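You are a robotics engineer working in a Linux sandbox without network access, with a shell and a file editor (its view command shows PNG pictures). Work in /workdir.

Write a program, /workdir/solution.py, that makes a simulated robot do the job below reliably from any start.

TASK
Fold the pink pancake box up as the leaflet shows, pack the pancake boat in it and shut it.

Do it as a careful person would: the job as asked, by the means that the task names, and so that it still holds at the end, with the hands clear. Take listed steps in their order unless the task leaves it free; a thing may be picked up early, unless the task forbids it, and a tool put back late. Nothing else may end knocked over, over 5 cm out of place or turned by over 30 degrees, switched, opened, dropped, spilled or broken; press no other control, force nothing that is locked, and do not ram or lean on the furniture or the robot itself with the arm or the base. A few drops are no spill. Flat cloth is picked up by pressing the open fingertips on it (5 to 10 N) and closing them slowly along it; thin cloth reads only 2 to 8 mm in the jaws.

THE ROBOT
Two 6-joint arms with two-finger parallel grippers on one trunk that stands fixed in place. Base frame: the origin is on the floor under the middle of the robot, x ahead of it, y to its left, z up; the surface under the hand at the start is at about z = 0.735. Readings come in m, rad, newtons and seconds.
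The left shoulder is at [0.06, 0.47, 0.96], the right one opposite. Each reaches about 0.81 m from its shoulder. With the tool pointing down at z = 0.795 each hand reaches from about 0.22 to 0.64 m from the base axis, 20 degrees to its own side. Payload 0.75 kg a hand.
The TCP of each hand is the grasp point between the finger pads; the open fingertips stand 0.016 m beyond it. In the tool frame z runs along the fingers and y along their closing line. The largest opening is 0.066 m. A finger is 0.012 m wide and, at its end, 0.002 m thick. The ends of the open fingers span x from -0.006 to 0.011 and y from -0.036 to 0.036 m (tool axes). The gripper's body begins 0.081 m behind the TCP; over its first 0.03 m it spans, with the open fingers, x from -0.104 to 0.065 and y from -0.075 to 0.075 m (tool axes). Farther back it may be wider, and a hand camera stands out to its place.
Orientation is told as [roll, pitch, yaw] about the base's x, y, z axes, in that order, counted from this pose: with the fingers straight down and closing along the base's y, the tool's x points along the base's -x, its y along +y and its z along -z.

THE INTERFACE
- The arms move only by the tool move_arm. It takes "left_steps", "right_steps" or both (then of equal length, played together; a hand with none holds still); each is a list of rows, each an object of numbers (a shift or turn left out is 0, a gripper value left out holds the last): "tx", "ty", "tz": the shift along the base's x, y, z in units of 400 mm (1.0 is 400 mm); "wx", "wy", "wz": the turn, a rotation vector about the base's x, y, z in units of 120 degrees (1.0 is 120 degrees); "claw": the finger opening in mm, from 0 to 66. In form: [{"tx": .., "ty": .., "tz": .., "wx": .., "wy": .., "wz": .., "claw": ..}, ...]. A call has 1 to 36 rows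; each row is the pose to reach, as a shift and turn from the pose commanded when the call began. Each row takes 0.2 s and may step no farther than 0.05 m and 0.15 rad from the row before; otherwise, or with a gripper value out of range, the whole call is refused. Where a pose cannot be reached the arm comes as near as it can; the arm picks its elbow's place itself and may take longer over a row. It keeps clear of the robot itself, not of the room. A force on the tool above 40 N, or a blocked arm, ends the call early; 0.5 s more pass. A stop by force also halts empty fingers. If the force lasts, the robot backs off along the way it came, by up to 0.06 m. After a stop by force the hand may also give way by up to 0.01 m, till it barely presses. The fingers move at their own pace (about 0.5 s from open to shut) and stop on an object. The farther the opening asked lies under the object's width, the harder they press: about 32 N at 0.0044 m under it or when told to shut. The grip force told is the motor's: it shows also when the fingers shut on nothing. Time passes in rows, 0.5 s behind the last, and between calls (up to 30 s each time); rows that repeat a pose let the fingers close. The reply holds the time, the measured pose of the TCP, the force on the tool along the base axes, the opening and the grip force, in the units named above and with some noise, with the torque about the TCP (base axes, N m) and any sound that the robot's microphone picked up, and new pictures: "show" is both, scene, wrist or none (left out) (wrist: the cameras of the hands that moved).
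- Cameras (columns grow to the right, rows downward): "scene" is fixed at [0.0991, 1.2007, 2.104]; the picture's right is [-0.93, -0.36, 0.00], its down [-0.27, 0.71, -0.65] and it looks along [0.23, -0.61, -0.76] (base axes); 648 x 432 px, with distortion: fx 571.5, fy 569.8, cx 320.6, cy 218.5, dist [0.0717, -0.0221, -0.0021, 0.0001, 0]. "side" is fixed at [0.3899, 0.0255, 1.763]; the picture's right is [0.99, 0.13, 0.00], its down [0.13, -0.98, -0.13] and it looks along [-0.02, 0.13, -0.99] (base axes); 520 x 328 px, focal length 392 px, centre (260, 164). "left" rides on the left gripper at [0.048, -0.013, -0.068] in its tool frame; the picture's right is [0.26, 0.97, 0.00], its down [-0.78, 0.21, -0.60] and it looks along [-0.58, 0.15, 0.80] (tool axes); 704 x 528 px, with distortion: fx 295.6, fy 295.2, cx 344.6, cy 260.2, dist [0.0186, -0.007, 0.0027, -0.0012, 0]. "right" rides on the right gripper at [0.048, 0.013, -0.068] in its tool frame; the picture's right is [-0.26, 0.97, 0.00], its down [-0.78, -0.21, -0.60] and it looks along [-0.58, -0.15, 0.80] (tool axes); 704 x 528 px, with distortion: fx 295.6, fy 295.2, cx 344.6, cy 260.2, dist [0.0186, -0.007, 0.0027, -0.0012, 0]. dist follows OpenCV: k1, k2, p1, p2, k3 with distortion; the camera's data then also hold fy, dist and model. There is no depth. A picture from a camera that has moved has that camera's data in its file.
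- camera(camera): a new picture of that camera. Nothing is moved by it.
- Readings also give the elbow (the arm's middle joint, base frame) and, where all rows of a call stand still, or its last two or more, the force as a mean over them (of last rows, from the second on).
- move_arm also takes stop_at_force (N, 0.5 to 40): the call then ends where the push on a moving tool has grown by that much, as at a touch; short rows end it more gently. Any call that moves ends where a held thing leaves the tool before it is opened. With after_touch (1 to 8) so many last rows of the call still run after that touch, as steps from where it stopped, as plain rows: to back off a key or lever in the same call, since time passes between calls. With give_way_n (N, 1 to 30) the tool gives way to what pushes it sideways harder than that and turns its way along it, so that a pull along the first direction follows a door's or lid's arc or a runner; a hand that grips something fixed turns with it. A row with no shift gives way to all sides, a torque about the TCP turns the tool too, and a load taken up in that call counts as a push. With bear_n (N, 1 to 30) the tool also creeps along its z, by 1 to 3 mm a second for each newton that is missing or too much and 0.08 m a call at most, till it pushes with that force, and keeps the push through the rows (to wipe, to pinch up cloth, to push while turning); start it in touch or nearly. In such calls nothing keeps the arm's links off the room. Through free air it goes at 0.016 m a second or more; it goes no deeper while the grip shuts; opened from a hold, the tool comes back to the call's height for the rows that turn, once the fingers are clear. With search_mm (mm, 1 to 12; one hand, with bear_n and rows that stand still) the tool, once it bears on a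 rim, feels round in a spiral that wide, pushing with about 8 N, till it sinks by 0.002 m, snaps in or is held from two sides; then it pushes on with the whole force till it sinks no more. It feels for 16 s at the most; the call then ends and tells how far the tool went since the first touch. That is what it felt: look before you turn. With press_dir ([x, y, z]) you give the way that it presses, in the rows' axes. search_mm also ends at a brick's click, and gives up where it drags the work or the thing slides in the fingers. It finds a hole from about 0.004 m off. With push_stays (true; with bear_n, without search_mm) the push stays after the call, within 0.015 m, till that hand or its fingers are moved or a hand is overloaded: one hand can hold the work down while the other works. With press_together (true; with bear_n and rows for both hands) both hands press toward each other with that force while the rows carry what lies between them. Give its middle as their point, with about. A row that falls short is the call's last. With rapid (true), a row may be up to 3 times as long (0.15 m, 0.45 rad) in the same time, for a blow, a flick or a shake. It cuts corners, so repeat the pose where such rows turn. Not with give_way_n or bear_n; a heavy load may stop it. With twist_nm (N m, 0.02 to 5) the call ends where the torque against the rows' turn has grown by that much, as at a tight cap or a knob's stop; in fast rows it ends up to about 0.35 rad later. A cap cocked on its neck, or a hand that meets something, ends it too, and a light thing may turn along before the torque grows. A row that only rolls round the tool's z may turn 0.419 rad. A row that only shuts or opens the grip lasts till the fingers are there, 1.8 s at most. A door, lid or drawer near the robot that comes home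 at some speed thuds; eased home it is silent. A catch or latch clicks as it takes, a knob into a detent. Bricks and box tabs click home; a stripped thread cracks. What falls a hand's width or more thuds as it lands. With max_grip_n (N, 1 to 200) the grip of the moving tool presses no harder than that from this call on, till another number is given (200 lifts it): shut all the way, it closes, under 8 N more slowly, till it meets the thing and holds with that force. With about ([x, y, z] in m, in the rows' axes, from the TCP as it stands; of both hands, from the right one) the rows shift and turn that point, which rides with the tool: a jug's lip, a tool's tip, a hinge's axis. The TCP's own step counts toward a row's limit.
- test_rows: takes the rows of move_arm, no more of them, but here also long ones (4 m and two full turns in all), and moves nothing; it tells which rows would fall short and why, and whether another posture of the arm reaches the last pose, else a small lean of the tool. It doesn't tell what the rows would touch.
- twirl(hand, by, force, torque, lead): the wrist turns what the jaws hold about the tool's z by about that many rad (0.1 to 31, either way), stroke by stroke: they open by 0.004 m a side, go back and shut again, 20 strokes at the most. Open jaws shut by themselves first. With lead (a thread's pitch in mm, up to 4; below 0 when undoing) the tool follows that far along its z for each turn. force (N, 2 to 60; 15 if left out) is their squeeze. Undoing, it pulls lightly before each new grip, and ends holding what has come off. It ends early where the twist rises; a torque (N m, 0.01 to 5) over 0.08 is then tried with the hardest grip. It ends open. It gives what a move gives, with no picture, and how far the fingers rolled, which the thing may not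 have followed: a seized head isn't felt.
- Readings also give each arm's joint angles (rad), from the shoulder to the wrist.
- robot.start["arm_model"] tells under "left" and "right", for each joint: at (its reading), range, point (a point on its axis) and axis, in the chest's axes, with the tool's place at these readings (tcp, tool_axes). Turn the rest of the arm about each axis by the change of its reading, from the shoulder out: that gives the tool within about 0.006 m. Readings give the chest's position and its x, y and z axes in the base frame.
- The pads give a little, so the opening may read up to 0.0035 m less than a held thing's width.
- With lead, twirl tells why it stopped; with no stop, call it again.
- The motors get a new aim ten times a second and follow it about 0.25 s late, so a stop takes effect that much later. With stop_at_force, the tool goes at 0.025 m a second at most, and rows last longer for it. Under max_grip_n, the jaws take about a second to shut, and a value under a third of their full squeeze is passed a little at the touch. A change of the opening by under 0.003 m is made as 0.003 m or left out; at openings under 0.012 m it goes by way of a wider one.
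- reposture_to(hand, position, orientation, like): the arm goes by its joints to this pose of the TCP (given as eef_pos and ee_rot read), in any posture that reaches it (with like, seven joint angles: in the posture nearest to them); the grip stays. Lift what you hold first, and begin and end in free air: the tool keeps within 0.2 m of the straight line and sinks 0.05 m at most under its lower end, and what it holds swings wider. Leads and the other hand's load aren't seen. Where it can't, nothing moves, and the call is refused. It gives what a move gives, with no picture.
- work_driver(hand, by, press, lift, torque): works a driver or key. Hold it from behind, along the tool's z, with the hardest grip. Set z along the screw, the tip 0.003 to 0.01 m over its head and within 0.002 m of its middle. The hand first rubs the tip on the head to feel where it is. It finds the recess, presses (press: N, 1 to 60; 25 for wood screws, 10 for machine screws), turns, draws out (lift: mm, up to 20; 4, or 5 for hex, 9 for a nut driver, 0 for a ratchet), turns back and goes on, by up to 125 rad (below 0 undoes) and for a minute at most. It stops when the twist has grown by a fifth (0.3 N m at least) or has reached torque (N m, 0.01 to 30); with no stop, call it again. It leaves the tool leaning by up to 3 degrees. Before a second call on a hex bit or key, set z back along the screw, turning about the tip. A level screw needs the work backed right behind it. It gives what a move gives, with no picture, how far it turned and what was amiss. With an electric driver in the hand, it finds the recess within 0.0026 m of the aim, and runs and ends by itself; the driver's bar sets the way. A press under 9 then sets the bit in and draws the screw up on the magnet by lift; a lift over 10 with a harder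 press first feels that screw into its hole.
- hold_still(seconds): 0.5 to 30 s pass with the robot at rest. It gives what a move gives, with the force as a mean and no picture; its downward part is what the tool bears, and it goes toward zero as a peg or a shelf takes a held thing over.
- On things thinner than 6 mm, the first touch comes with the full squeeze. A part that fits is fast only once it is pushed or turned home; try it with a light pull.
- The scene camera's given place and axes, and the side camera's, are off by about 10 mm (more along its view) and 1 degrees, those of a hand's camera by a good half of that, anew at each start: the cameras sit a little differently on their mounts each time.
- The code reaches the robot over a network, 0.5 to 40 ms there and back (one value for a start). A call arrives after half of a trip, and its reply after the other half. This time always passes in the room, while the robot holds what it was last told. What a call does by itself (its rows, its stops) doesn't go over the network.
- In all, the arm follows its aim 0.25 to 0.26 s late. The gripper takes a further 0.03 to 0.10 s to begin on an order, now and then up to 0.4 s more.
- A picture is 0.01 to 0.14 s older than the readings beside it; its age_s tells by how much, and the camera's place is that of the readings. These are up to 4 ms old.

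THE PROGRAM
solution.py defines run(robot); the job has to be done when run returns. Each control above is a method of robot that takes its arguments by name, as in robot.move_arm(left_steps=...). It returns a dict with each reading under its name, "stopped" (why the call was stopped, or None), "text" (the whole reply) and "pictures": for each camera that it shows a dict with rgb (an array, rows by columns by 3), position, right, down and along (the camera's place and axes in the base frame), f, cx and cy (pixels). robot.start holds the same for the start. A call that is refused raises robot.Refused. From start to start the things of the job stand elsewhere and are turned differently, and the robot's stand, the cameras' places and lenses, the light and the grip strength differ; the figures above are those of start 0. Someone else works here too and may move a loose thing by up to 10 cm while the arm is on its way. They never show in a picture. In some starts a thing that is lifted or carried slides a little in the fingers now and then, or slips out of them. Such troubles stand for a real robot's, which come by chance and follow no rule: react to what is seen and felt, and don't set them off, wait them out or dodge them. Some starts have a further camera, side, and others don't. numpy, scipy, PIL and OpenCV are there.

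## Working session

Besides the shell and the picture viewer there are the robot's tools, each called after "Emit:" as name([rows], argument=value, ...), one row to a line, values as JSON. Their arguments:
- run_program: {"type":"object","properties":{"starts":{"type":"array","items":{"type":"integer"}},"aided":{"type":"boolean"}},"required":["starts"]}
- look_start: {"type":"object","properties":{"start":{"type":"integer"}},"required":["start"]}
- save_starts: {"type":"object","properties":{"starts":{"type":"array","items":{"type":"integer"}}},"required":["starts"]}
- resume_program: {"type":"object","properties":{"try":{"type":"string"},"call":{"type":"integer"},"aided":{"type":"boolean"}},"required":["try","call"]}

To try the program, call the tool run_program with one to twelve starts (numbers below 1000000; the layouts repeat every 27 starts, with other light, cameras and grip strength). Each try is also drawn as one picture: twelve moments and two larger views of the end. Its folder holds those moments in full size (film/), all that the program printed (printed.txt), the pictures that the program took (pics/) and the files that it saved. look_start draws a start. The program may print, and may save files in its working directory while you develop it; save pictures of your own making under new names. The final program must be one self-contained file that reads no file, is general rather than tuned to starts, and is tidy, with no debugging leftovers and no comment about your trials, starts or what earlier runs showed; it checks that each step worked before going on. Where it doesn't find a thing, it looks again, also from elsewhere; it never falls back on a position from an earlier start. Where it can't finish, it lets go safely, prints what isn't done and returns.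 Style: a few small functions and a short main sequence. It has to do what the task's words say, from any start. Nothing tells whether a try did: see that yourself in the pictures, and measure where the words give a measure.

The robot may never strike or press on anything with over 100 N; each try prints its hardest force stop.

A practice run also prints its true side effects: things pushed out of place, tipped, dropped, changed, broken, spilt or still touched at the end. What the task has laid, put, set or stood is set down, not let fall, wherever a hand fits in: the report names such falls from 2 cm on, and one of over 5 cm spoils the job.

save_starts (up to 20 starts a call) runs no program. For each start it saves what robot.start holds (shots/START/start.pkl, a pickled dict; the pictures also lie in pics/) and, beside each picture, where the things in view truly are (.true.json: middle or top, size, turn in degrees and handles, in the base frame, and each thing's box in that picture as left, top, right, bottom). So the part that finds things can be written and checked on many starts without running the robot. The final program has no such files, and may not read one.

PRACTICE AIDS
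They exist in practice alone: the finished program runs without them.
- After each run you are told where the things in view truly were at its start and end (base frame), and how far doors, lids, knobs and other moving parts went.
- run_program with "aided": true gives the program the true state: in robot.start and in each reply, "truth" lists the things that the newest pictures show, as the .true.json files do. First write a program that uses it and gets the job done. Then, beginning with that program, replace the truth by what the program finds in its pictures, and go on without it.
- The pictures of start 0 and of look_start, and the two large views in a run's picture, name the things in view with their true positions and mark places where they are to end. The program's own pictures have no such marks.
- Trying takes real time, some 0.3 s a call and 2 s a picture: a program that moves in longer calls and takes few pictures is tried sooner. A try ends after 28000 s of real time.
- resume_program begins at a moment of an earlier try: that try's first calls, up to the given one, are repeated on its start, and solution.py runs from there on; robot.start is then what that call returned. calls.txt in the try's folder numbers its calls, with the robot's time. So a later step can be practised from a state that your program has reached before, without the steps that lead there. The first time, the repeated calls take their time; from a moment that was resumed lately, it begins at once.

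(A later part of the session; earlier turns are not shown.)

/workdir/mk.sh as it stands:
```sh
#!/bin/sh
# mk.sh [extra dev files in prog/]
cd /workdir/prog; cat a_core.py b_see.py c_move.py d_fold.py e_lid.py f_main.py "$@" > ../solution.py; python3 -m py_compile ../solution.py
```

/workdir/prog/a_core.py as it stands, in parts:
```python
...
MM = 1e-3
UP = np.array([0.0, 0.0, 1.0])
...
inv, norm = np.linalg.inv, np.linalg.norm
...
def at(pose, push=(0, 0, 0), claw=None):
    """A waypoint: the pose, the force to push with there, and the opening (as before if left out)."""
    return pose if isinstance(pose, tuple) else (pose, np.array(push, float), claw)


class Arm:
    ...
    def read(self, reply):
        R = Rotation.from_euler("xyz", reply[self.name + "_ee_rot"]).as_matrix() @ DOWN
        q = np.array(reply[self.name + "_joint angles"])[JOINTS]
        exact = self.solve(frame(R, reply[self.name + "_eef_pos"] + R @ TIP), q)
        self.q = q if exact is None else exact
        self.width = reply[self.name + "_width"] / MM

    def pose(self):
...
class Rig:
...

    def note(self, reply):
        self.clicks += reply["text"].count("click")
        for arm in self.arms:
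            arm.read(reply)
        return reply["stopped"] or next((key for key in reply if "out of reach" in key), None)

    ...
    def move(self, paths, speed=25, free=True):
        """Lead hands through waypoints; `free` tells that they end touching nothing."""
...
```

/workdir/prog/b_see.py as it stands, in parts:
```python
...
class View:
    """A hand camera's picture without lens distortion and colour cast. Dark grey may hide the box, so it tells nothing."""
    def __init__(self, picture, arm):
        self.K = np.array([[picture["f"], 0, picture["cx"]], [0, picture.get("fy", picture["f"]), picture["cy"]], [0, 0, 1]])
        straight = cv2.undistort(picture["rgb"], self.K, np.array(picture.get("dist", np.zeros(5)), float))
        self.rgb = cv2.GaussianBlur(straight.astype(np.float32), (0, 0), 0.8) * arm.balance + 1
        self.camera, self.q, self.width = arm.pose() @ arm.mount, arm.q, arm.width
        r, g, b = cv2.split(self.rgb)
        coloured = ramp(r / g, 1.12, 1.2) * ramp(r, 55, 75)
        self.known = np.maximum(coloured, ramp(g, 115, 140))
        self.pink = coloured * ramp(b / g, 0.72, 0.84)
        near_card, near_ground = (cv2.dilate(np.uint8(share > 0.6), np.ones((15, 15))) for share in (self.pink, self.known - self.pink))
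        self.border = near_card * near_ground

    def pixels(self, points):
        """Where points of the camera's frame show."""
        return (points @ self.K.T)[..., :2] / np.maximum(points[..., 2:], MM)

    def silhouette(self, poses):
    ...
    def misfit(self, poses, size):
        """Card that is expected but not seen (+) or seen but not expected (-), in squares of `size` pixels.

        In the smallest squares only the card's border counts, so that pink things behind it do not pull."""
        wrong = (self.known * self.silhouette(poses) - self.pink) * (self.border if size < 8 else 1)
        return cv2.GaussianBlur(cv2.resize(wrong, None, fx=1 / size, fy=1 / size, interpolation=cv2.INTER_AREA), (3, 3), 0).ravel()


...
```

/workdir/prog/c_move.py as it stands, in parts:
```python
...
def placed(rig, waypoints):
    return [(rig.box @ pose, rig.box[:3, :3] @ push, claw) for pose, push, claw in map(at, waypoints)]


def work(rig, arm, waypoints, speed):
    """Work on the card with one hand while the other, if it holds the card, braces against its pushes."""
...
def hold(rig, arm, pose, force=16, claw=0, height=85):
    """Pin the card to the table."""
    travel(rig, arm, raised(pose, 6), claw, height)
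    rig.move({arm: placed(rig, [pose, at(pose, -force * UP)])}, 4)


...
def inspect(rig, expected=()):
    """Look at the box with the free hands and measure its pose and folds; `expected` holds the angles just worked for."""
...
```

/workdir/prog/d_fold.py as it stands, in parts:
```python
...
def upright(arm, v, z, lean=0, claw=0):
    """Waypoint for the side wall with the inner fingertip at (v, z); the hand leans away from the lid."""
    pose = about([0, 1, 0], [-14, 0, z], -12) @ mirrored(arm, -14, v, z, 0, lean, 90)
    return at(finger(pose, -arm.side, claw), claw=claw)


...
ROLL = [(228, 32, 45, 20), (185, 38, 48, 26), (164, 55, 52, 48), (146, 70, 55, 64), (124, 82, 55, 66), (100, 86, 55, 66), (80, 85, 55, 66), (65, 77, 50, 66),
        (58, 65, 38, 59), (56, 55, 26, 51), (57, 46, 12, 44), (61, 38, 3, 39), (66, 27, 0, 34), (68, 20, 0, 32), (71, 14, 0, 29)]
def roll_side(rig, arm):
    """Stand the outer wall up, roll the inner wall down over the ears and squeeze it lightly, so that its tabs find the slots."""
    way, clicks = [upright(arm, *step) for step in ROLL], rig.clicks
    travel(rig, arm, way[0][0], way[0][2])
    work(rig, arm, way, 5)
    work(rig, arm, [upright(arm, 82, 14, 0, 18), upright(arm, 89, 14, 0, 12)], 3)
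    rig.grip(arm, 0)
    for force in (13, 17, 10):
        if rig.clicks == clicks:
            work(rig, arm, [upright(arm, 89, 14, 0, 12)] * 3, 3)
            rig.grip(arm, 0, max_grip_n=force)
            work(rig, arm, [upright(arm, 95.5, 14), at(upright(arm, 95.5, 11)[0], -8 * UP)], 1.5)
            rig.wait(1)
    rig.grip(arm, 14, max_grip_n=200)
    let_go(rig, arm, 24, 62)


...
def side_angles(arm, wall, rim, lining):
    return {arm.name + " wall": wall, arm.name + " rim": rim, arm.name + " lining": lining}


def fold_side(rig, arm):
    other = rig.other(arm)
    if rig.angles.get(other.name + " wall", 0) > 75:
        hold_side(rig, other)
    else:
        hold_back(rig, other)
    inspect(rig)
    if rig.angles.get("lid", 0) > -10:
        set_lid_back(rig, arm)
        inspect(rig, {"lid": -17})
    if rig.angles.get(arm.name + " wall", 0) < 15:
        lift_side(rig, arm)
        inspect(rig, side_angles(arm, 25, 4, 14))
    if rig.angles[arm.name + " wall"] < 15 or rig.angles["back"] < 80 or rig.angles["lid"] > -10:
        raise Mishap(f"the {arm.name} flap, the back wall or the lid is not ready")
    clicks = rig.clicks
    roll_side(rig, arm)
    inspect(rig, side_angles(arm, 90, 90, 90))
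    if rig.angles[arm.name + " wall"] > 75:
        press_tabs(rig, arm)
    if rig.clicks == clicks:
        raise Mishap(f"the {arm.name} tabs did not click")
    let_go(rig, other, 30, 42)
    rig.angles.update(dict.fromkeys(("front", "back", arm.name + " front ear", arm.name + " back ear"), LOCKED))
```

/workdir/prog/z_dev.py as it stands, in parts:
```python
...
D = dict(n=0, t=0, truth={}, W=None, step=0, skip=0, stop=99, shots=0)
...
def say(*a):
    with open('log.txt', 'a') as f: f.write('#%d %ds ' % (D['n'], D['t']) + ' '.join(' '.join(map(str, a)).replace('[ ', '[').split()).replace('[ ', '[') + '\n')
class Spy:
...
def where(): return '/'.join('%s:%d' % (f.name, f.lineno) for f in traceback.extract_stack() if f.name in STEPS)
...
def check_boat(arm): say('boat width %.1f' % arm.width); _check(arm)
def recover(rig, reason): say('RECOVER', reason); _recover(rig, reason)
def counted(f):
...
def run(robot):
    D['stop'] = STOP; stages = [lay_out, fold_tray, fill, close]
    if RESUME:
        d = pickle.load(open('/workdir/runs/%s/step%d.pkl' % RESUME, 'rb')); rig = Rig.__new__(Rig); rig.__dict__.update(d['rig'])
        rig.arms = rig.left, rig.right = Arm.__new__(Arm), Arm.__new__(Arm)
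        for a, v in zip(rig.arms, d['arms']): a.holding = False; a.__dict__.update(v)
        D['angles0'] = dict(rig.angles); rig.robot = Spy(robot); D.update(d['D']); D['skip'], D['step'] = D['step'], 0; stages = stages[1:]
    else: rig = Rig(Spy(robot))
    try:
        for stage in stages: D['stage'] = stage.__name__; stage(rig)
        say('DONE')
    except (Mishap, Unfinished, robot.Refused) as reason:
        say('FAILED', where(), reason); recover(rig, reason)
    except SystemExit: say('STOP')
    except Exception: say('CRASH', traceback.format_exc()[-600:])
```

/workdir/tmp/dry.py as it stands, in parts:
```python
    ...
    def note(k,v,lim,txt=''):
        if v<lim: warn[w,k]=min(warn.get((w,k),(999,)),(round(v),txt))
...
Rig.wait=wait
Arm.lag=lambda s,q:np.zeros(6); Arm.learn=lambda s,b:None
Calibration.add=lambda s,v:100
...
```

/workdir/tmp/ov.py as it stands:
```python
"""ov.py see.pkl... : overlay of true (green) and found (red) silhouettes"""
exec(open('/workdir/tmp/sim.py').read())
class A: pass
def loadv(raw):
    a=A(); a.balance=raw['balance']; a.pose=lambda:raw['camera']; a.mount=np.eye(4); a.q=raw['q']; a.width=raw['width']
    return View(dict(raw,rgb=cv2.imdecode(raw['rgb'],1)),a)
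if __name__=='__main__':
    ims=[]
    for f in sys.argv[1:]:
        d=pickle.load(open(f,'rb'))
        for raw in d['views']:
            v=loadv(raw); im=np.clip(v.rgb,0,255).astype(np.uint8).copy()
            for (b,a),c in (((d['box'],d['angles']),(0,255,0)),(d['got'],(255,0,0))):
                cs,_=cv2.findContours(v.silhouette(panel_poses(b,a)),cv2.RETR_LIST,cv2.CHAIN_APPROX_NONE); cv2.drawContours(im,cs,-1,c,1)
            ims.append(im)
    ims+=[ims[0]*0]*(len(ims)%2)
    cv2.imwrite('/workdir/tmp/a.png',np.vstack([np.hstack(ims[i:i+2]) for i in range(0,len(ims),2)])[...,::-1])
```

View /workdir/tmp/a.png

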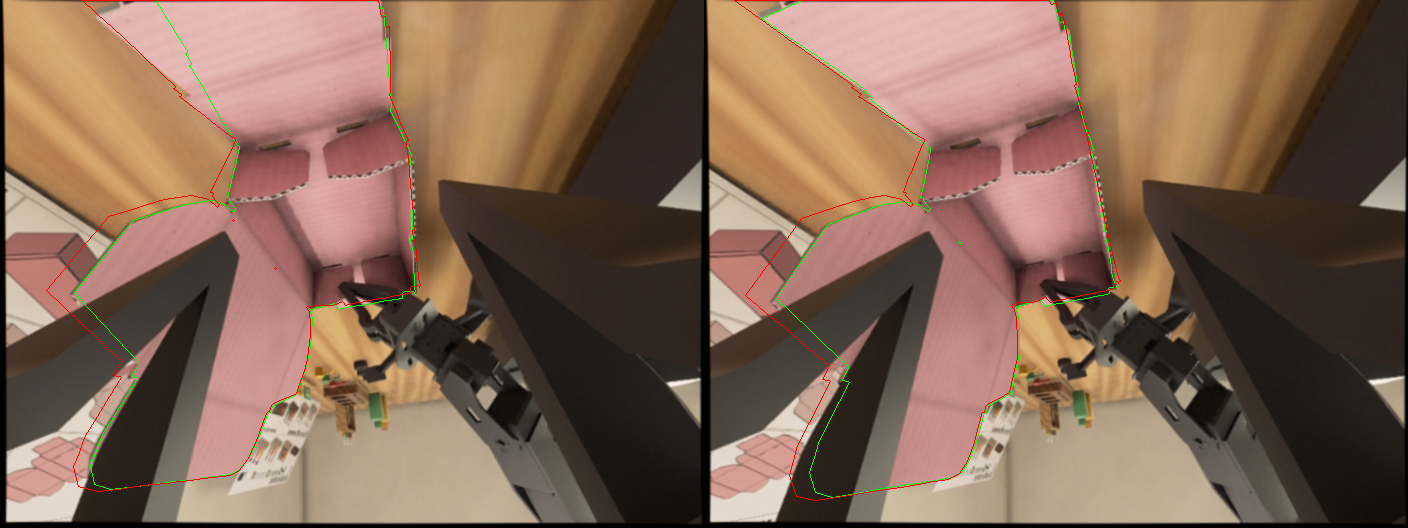

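```bash
cd /workdir; cat tmp/ev.py tmp/sim.py; ls runs/06[47]_*/see*.pkl | wc -l
```

```text
import glob,sys,os
src=open('/workdir/tmp/ov.py').read().split("if __name__")[0]; exec(src)
exec(open(sys.argv[1]).read())
from multiprocessing import Pool
files=sorted(sum((glob.glob('/workdir/runs/%s_start*/see*.pkl'%n) for n in sys.argv[2:]),[]))
def job(f):
    d=pickle.load(open(f,'rb')); views=[loadv(r) for r in d['views']]
    box,ang=measure(views,*d['before'],dict(d['expected'])); E=inv(d['box'])@box
    return f,len(views),[E[0,3]/MM,E[1,3]/MM,yaw_of(E)],agreement(views,box,ang),{k:(round(v),round(d['angles'][k])) for k,v in ang.items() if k in d['angles'] and abs(v-d['angles'][k])>8 and 'rim' not in k and 'lining' not in k}
with Pool(2) as p: R=p.map(job,files)
for f,n,e,a,w in R:
    if np.abs(np.array(e)/(2.5,2.5,1.2)).max()>1 or w: print(f[14:-4],n,np.round(e,1),'%.2f'%a,w)
for n in 1,2:
    E=np.array([r[2] for r in R if r[1]==n]); print(n,len(E),np.sqrt((E**2).mean(0)).round(2),np.abs(E).max(0).round(1))
"""load(run, step) gives a rig at that step with a fake robot; rows are printed by show."""
import sys,pickle
for f in 'a_core b_see c_move d_fold e_lid f_main'.split(): exec(compile(open(f'/workdir/prog/{f}.py').read(),f,'exec'))
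np.set_printoptions(suppress=True, linewidth=170)
LOG=[]
def play(self,aims,**o):
    n=max(len(a) for a in aims.values())
    for i in range(n):
        for arm,a in aims.items():
            arm.aim=a[min(i,len(a)-1)][0]; arm.q=arm.aim-arm.lag(arm.aim)-arm.trim; c=a[min(i,len(a)-1)][1]
            arm.width=c if c>0 else 1.8
            LOG.append((arm.name,i,arm.q.copy(),arm.pose()))
Rig.play=play; Rig.sync=lambda s,a:None; Rig.look=lambda s,a:None; Rig.wait=lambda s,t:None
def measure(views,box,angles,expected): return box,{**angles,**expected}
agreement=lambda *a:1
def load(run,step):
    d=pickle.load(open('/workdir/runs/%s/step%d.pkl'%(run,step),'rb')); rig=Rig.__new__(Rig); rig.__dict__.update(d['rig'])
    rig.arms=rig.left,rig.right=Arm.__new__(Arm),Arm.__new__(Arm)
    for a,v in zip(rig.arms,d['arms']): a.holding=False; a.__dict__.update(v)
    return rig
def dump(name,every=1):
    for n,i,q,P in [l for l in LOG if l[0]==name][::every]:
        print(i,np.degrees(q).round().astype(int),(P[:3,3]/MM).round().astype(int),P[:3,2].round(2),'wrist',(apply(P,[0,0,-.216])/MM).round().astype(int))
355
```

```bash
cd /workdir; cat > tmp/v0.py <<'E'
exec(compile(open('/workdir/prog/b_see.py').read(),'b_see','exec')); cv2.setNumThreads(1)
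E
cat > tmp/v2.py <<'E'
exec(compile(open('/workdir/prog/b_see.py').read(),'b_see','exec')); cv2.setNumThreads(1)
WT=float(os.environ.get('WT',0.25))
_i=View.__init__
def init(self,picture,arm):
    _i(self,picture,arm)
    rows,columns=np.indices(self.pink.shape)
    rays=np.stack([columns,rows,np.ones_like(rows)],-1)@(self.camera[:3,:3]@inv(self.K)).T
    x=self.camera[0,3]+rays[...,0]*self.camera[2,3]/np.maximum(-rays[...,2],1e-6)
    self.trust=np.float32(np.where(x<0.58,1,WT))
View.__init__=init
def misfit(self,poses,size):
    wrong=(self.known*self.silhouette(poses)-self.pink)*(self.border if size<8 else 1)
    wrong=np.maximum(wrong,wrong*self.trust)
    return cv2.GaussianBlur(cv2.resize(wrong,None,fx=1/size,fy=1/size,interpolation=cv2.INTER_AREA),(3,3),0).ravel()
View.misfit=misfit
E
export OMP_NUM_THREADS=1 OPENBLAS_NUM_THREADS=1; time python3 tmp/ev.py tmp/v0.py 067 > tmp/e0.txt; cut -c1-150 tmp/e0.txt | tail -40
```

```text
067_start31/see384 2 [-1.3  0.1  0. ] 0.97 {'lid': (61, -17)}
067_start31/see414 2 [-1.5 -0.4 -0.2] 0.95 {'tuck': (90, 53)}
067_start33/see248 1 [-2.7 -1.4  0.7] 0.99 {}
067_start33/see261 1 [-3.3 -1.5  0.9] 0.99 {'right wall': (31, 0)}
067_start33/see308 1 [-1.6  0.4  0.3] 0.98 {'left wall': (27, 1)}
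067_start33/see323 1 [-0.4 -0.2  0.4] 0.98 {'left front ear': (103, 90)}
067_start33/see384 2 [-1.6 -0.1 -0.1] 0.97 {'lid': (61, -19)}
067_start33/see418 2 [-1.2 -0.7  0. ] 0.95 {'tuck': (90, 53)}
067_start34/see228 1 [-2.9 -1.5  0.5] 0.99 {}
067_start34/see240 1 [-3.4 -0.7  0.5] 0.99 {'right wall': (32, 0)}
067_start34/see270 2 [-0.7  0.6 -0.2] 0.99 {'left back ear': (86, 94)}
067_start34/see278 1 [-0.8  2.1 -0.1] 0.99 {'left back ear': (85, 94)}
067_start34/see288 1 [-1.7  1.6 -0.4] 0.99 {'left back ear': (85, 94), 'left wall': (29, 1)}
067_start34/see304 1 [-0.2  0.2  0. ] 0.97 {'left back ear': (84, 94)}
067_start34/see355 2 [-1.2  0.8  0.1] 0.96 {'lid': (62, -19)}
067_start34/see389 2 [-0.7  0.7 -0. ] 0.94 {'tuck': (90, 54)}
067_start41/see250 1 [-3.9 -5.7  2.2] 0.94 {'lid': (-12, -20)}
067_start41/see262 1 [-4.  -7.9  2.3] 0.94 {'right wall': (32, 0), 'back': (79, 87), 'lid': (-11, -20)}
067_start41/see271 2 [-0.1 -0.1 -0.3] 0.96 {'back': (35, 87), 'lid': (-7, -20)}
067_start41/see281 1 [ -3.6 -10.3   2.2] 0.93 {'back': (81, 90), 'lid': (-6, -17)}
067_start41/see289 1 [-4.1 -2.3  1.4] 0.96 {'lid': (-16, -24)}
067_start41/see305 1 [ 0.9 -1.6  1.8] 0.93 {'right wall': (100, 90), 'back': (83, 91), 'lid': (-15, -24)}
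067_start41/see336 1 [-0.9  1.2  0.2] 0.97 {'left wall': (28, 0)}
067_start41/see350 1 [ 0.3 -0.6  0.5] 0.94 {'left front ear': (100, 90)}
067_start41/see406 2 [-1.2 -0.4  0.1] 0.96 {'lid': (64, -24)}
067_start41/see413 1 [-1.  -2.6 -0.2] 0.97 {}
067_start41/see442 2 [-1.1 -0.1  0.4] 0.94 {'tuck': (90, 53)}
067_start53/see214 1 [2.6 0.4 0.9] 0.98 {}
067_start53/see250 1 [-2.3 -1.4  0.4] 0.99 {'right wall': (30, 0)}
067_start53/see268 1 [-1.1 -0.2  0.5] 0.99 {'right front ear': (101, 90)}
067_start53/see295 1 [-1.4  1.7 -0.2] 0.98 {'left wall': (30, 0)}
067_start53/see330 2 [-0.6  0.4 -0.1] 0.97 {'left front ear': (101, 90)}
067_start53/see338 1 [-0.8 -0.1 -0.4] 0.97 {'left front ear': (101, 90)}
067_start53/see361 1 [-0.1  0.2 -0.4] 0.97 {'left front ear': (101, 90)}
067_start53/see377 2 [-1.2  0.5 -0.1] 0.97 {'left front ear': (101, 90)}
067_start53/see385 1 [-1.1  0.7 -0.4] 0.97 {'left front ear': (101, 90)}
067_start53/see409 1 [-0.4  0.8 -0.1] 0.98 {'left front ear': (101, 90)}
067_start53/see425 2 [-1.2 -0.2  0.1] 0.98 {'left front ear': (101, 90)}
1 95 [1.64 1.85 0.66] [ 5.5 10.3  2.3]
2 131 [0.6  0.52 0.23] [1.6 1.6 0.7]
real	1m24.230s
user	2m40.312s
sys	0m0.272s
```

```bash
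cd /workdir; sed -i 's/max()>1 or w: print/max()>1.4: print/' tmp/ev.py; export OMP_NUM_THREADS=1 OPENBLAS_NUM_THREADS=1; for w in 0.3 0; do echo WT $w; WT=$w python3 tmp/ev.py tmp/v2.py 067 | cut -c1-150 | tail -14; done
```

```text
WT 0.3
067_start33/see057 2 [ 0.7  4.1 -1.4] 0.98 {}
1 95 [0.97 1.1  0.33] [2.1 2.6 1.1]
2 131 [0.72 0.62 0.27] [1.9 4.1 1.4]
WT 0
067_start33/see057 2 [ 0.7  3.6 -1.4] 0.98 {}
1 95 [1.05 1.24 0.4 ] [2.5 2.9 1.4]
2 131 [0.74 0.6  0.27] [2.  3.6 1.4]
```

```bash
cd /workdir; python3 - <<'E'
p='prog/b_see.py'; s=open(p).read()
s=s.replace('''        self.border = near_card * near_ground
''','''        self.border = near_card * near_ground
        row, column = np.indices(r.shape)
        rays = np.stack([column, row, np.ones(r.shape)], -1) @ (self.camera[:3, :3] @ inv(self.K)).T
        ahead = self.camera[0, 3] + self.camera[2, 3] * rays[..., 0] / np.maximum(-rays[..., 2], 1e-6)
        self.trust = np.float32(np.where(ahead < 0.58, 1, 0.3))     # the leaflet stands farther off and has pink drawings
''')
s=s.replace('''        return cv2.GaussianBlur(cv2.resize(wrong, None,''','''        wrong = np.maximum(wrong, wrong * self.trust)
        return cv2.GaussianBlur(cv2.resize(wrong, None,''')
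open(p,'w').write(s)
E
cat > prog/x.py <<'E'
def run(robot):
    r = robot.start; robot = Spy(robot)
    def show(tag, r): say(tag, *(str(r[k]) for k in ('right_eef_pos', 'right_ee_rot', 'right_joint angles', 'right_width', 'left_joint angles', 'right_wrist_force')))
    show('start', r)
    for row in ({}, {'claw': 14}, {'tz': 0.005}, {'ty': -0.005}, {'ty': 0.005}, {'tx': .005}, {'tx': -.005}, {'wz': 0.01}, {'wz': -0.01}, {'tz': 0.05}):
        say(row, robot.test_rows(right_steps=[row])['text'][:230])
    r = robot.move_arm(right_steps=[{'claw': 14}] * 3, max_grip_n=200); show('after', r); say(r['text'][:400])
    say(robot.test_rows(right_steps=[{}])['text'][:230])
E
./mk.sh z_dev.py x.py
```

```text
(no output)
```

Emit:
resume_program(try="067_start28", call=302, aided=true)

```text
start 28: the program ran to its end; ended at 713 s after 12 calls; force stops 1, the hardest at 40 N; side effects: pancake box left back ear is still touched; pancake box left front ear is still touched; picture: runs/068_start28/film.png
truly, at the start (base frame, m): pink pancake box middle [0.364, 0.126, 0.736], turned -83.0 degrees; pancake boat middle [0.552, -0.194, 0.753], turned 110.0 degrees; pink pancake box inside top [0.368, 0.126, 0.738], turned -83.0 degrees; pink pancake box left outer wall middle [0.349, 0.252, 0.736], turned to -0.0 degrees (shut 90.0, open 0.0); pink pancake box back wall middle [0.451, 0.136, 0.736], turned to -0.0 degrees (shut 90.0, open 0.0); pink pancake box left back ear middle [0.436, 0.256, 0.736], turned to 0.0 degrees (shut 90.0, open 0.0); pink pancake box left wall top middle [0.345, 0.284, 0.736], turned to 0.0 degrees (shut 90.0, open 0.0); pink pancake box front wall middle [0.277, 0.115, 0.736], turned to 0.0 degrees (shut 90.0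, open 0.0); pink pancake box left front ear middle [0.263, 0.236, 0.736], turned to -0.0 degrees (shut 90.0, open 0.0); pink pancake box left inner wall middle [0.341, 0.316, 0.736], turned to 0.0 degrees (shut 90.0, open 0.0); pink pancake box lid middle [0.537, 0.146, 0.736], turned to -0.0 degrees (shut 90.0, open 0.0); pink pancake box left lid wing middle [0.525, 0.254, 0.736], turned to 0.0 degrees (shut 90.0, open 0.0); pink pancake box right outer wall middle [0.379, -0.001, 0.736], turned to -0.0 degrees (shut 90.0, open 0.0); pink pancake box right back ear middle [0.464, 0.016, 0.736], turned to 0.0 degrees (shut 90.0, open 0.0); pink pancake box right front ear middle [0.292, -0.005, 0.736], turned to -0.0 degrees (shut 90.0, open 0.0); pink pancake box right wall top middle [0.382, -0.033, 0.736], turned to 0.0 degrees (shut 90.0, open 0.0)
truly, at the end (base frame, m): pink pancake box middle [0.369, 0.039, 0.737], turned -89.0 degrees; pancake boat middle [0.486, -0.254, 0.753], turned 90.0 degrees; pink pancake box inside top [0.373, 0.039, 0.738], turned -89.0 degrees; pink pancake box right outer wall middle [0.371, -0.059, 0.766], turned to 89.6 degrees (shut 90.0, open 0.0); pink pancake box right inner wall middle [0.371, -0.052, 0.767], turned to 99.2 degrees (shut 90.0, open 0.0); pink pancake box right front ear middle [0.336, -0.057, 0.766], turned to 89.5 degrees (shut 90.0, open 0.0); pink pancake box left back ear middle [0.402, 0.134, 0.766], turned to 91.8 degrees (shut 90.0, open 0.0); pink pancake box right wall top middle [0.371, -0.056, 0.795], turned to 80.0 degrees (shut 90.0, open 0.0); pink pancake box right back ear middle [0.405, -0.055, 0.766], turned to 89.5 degrees (shut 90.0, open 0.0); pink pancake box left front ear middle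 [0.332, 0.128, 0.766], turned to 102.6 degrees (shut 90.0, open 0.0); pink pancake box left outer wall middle [0.367, 0.167, 0.737], turned to 0.4 degrees (shut 90.0, open 0.0); pink pancake box left wall top middle [0.366, 0.199, 0.737], turned to 0.1 degrees (shut 90.0, open 0.0); pink pancake box left lid wing middle [0.452, 0.149, 0.849], turned to 0.0 degrees (shut 90.0, open 0.0); pink pancake box back wall middle [0.43, 0.04, 0.766], turned to 86.8 degrees (shut 90.0, open 0.0); pink pancake box left inner wall middle [0.366, 0.231, 0.737], turned to -0.0 degrees (shut 90.0, open 0.0); pink pancake box front wall middle [0.308, 0.038, 0.765], turned to 86.5 degrees (shut 90.0, open 0.0)
truly, parts that move: pink pancake box left outer wall turns from 90 (shut) to 0 (open) degrees: -0 at the start, -0 to 1.4 on the way, 0.4 at the end; pink pancake box back wall turns from 90 (shut) to 0 (open) degrees: -0 at the start, -0 to 86.8 on the way, 86.8 at the end; pink pancake box left back ear turns from 90 (shut) to 0 (open) degrees: 0 at the start, 0 to 172 on the way, 91.8 at the end; pink pancake box left wall top turns from 90 (shut) to 0 (open) degrees: 0 at the start, 0 to 0.1 on the way, 0.1 at the end; pink pancake box front wall turns from 90 (shut) to 0 (open) degrees: 0 at the start, 0 to 159.1 on the way, 86.5 at the end; pink pancake box left front ear turns from 90 (shut) to 0 (open) degrees: -0 at the start, -72.3 to 170 on the way, 102.6 at the end; pink pancake box left inner wall turns from 90 (shut) to 0 (open) degrees: 0 at the start, 0 to 0 on the way, -0 at the end; pink pancake box lid turns from 90 (shut) to 0 (open) degrees: -0 at the start, -37.4 to -0 on the way, -19.5 at the end
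```

```bash
cd /workdir; cat runs/068_start28/log.txt | cut -c1-420
```

```text
#0 0s start [0.3564, -0.0569, 0.7657] [0.019, -0.197, 0.026] [1.007, 0.73, 0.0, 1.494, -0.211, 0.801, 1.117] 0.0087 [1.08, 0.607, 0.0, 1.925, -1.283, 0.623, -0.983] [1.0, 1.7, 17.7]
#1 0s {} every row is in reach
#2 0s {'claw': 14} every row is in reach
#3 0s {'tz': 0.005} every row is in reach
#4 0s {'ty': -0.005} every row is in reach
#5 0s {'ty': 0.005} every row is in reach
#6 0s {'tx': 0.005} every row is in reach
#7 0s {'tx': -0.005} every row is in reach
#8 0s {'wz': 0.01} every row is in reach
#9 0s {'wz': -0.01} every row is in reach
#10 0s {'tz': 0.05} every row is in reach
#11 713s REACH right hand out of reach, approached as far as the arm can row 1 (row 1: the arm can't take that pose from this posture; short by 0.0 m and 0.052 rad)
#11 713s after [0.3562, -0.0572, 0.7658] [0.019, -0.195, 0.024] [1.009, 0.73, 0.0, 1.494, -0.211, 0.805, 1.119] 0.0137 [1.082, 0.607, 0.0, 1.925, -1.283, 0.623, -0.983] [-1.4, -2.6, 0.2]
#11 713s t: 713.3 left_eef_pos: [0.3735, 0.1189, 0.7745] left_ee_rot: [0.023, 0.705, 3.134] left_wrist_force: [3.6, -1.5, 24.3] left_mean force: [2.77, -1.98, 24.29] left_wrist_torque: [0.0, 0.23, 0.21] left_width: 0.0023 left_gripper_force: 22.2 left_joint angles: [1.082, 0.607, 0.0, 1.925, -1.283, 0.623, -0.983] left_elbow: [0.163, 0.2758, 1.1718] right_eef_pos: [0.3562, -0.0572, 0.7658] right_ee_rot: [0
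#12 713s every row is in reach
```

```bash
cd /workdir; python3 - <<'E'
def sub(p,*pairs):
    s=open(p).read()
    for a,b in pairs:
        assert s.count(a)==1,(p,a,s.count(a)); s=s.replace(a,b)
    open(p,'w').write(s)
sub('prog/a_core.py',
('''        self.width = reply[self.name + "_width"] / MM
''','''        self.width, self.force = reply[self.name + "_width"] / MM, norm(reply[self.name + "_wrist_force"])
'''),
('''    def note(self, reply):
''','''    def note(self, reply):
        """Take in the readings; gives why the call was stopped or fell short, if it did."""
'''),
('''if "out of reach" in key), None)''','''if "out of reach" in key and "short by 0.0 m" not in str(reply[key])), None)'''))
sub('prog/c_move.py',
('''    """Pin the card to the table."""
''','''    """Pin the card to the table, short of the force at which the robot stops."""
'''),
('''    rig.move({arm: placed(rig, [pose, at(pose, -force * UP)])}, 4)
''','''    rig.move({arm: placed(rig, [pose, at(pose, -10 * UP)])}, 4)
    rig.move({arm: placed(rig, [at(pose, -min(force, 44 - arm.force) * UP)])}, 4)
'''))
sub('prog/d_fold.py',
('''    way, clicks = [upright(arm, *step) for step in ROLL], rig.clicks
''','''    way, rig.clicks = [upright(arm, *step) for step in ROLL], 0
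'''),
('''        if rig.clicks == clicks:
            work(''','''        if not rig.clicks:
            work('''),
('''    clicks = rig.clicks
    roll_side(rig, arm)
    inspect(rig, side_angles(arm, 90, 90, 90))
''','''    if rig.angles[arm.name + " wall"] < 75 or not rig.clicks:
        roll_side(rig, arm)
        inspect(rig, side_angles(arm, 90, 90, 90))
'''),
('''    if rig.clicks == clicks:
        raise''','''    if not rig.clicks:
        raise'''))
sub('prog/z_dev.py',
('''def recover(rig, reason): say''','''_hold = hold
def hold(rig, arm, *a, **k): _hold(rig, arm, *a, **k); D['holds'] = D.get('holds', []) + ['%.0f/%.0f' % (-arm.push[2], arm.force)]
def recover(rig, reason): say'''),
('''        say('DONE')''','''        say('DONE', 'holds', *D.get('holds', []))'''))
E
: > prog/x.py; sed -i 's/Arm.lag=lambda/Arm.force=20; Arm.lag=lambda/' tmp/dry.py; BOX=-30 HANDS=0 python3 tmp/dry.py 10 | tr ';' '\n' | grep -v q5; ./mk.sh z_dev.py; cat tmp/sm.py
```

```text
The boat is packed and the box is shut.
 shut/lower_lid l stand 2 
import sys,re
out=[]
for l in open(sys.argv[1]+'/log.txt'):
    m=re.match(r'#(\d+) (\d+)s (.*)',l)
    if not m: continue
    n,t,s=m.groups()
    if s.startswith('STEP'): out.append('|%s#%s'%(s.split()[1],n))
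    elif s.startswith('see['):
        who=s[4:s.index(']')]; e=re.search(r'err (\S+)',s); ag=float(s.split()[1])
        bad=e and max(abs(float(x))/k for x,k in zip(e[1].split(','),(3,3,1.5)))>1
        if who=='slide': out.append('s')
        if who=='achieve': out.append(' '.join(re.findall(r'\w+=\S+',s)[:3]))
        if bad or ag<.85 or 'TILT' in s: out.append('[%s ag%.2f err %s%s]'%(n,ag,e and e[1],' TILT'*('TILT' in s)))
    elif s.startswith(('RECOVER','FAILED','STOPPED','CRASH','REACH','DONE')):
        if 'held thing left' in s and 'roll_side' in s and s.startswith('STOPPED'): out.append('(sprang)')
        else: out.append('<<#%s %ss %s>>'%(n,t,re.sub(r'achieve:\d+/','',s)[:170]))
    elif s.startswith('cal'): out.append('cal%d'%min(map(int,re.findall(r'\d+',s[:s.index('box')]))))
    elif s.startswith('boat None'): out.append('boat?')
    elif s.startswith('boat width'): out.append('w'+s.split()[-1])
print(sys.argv[1],' '.join(out))
```

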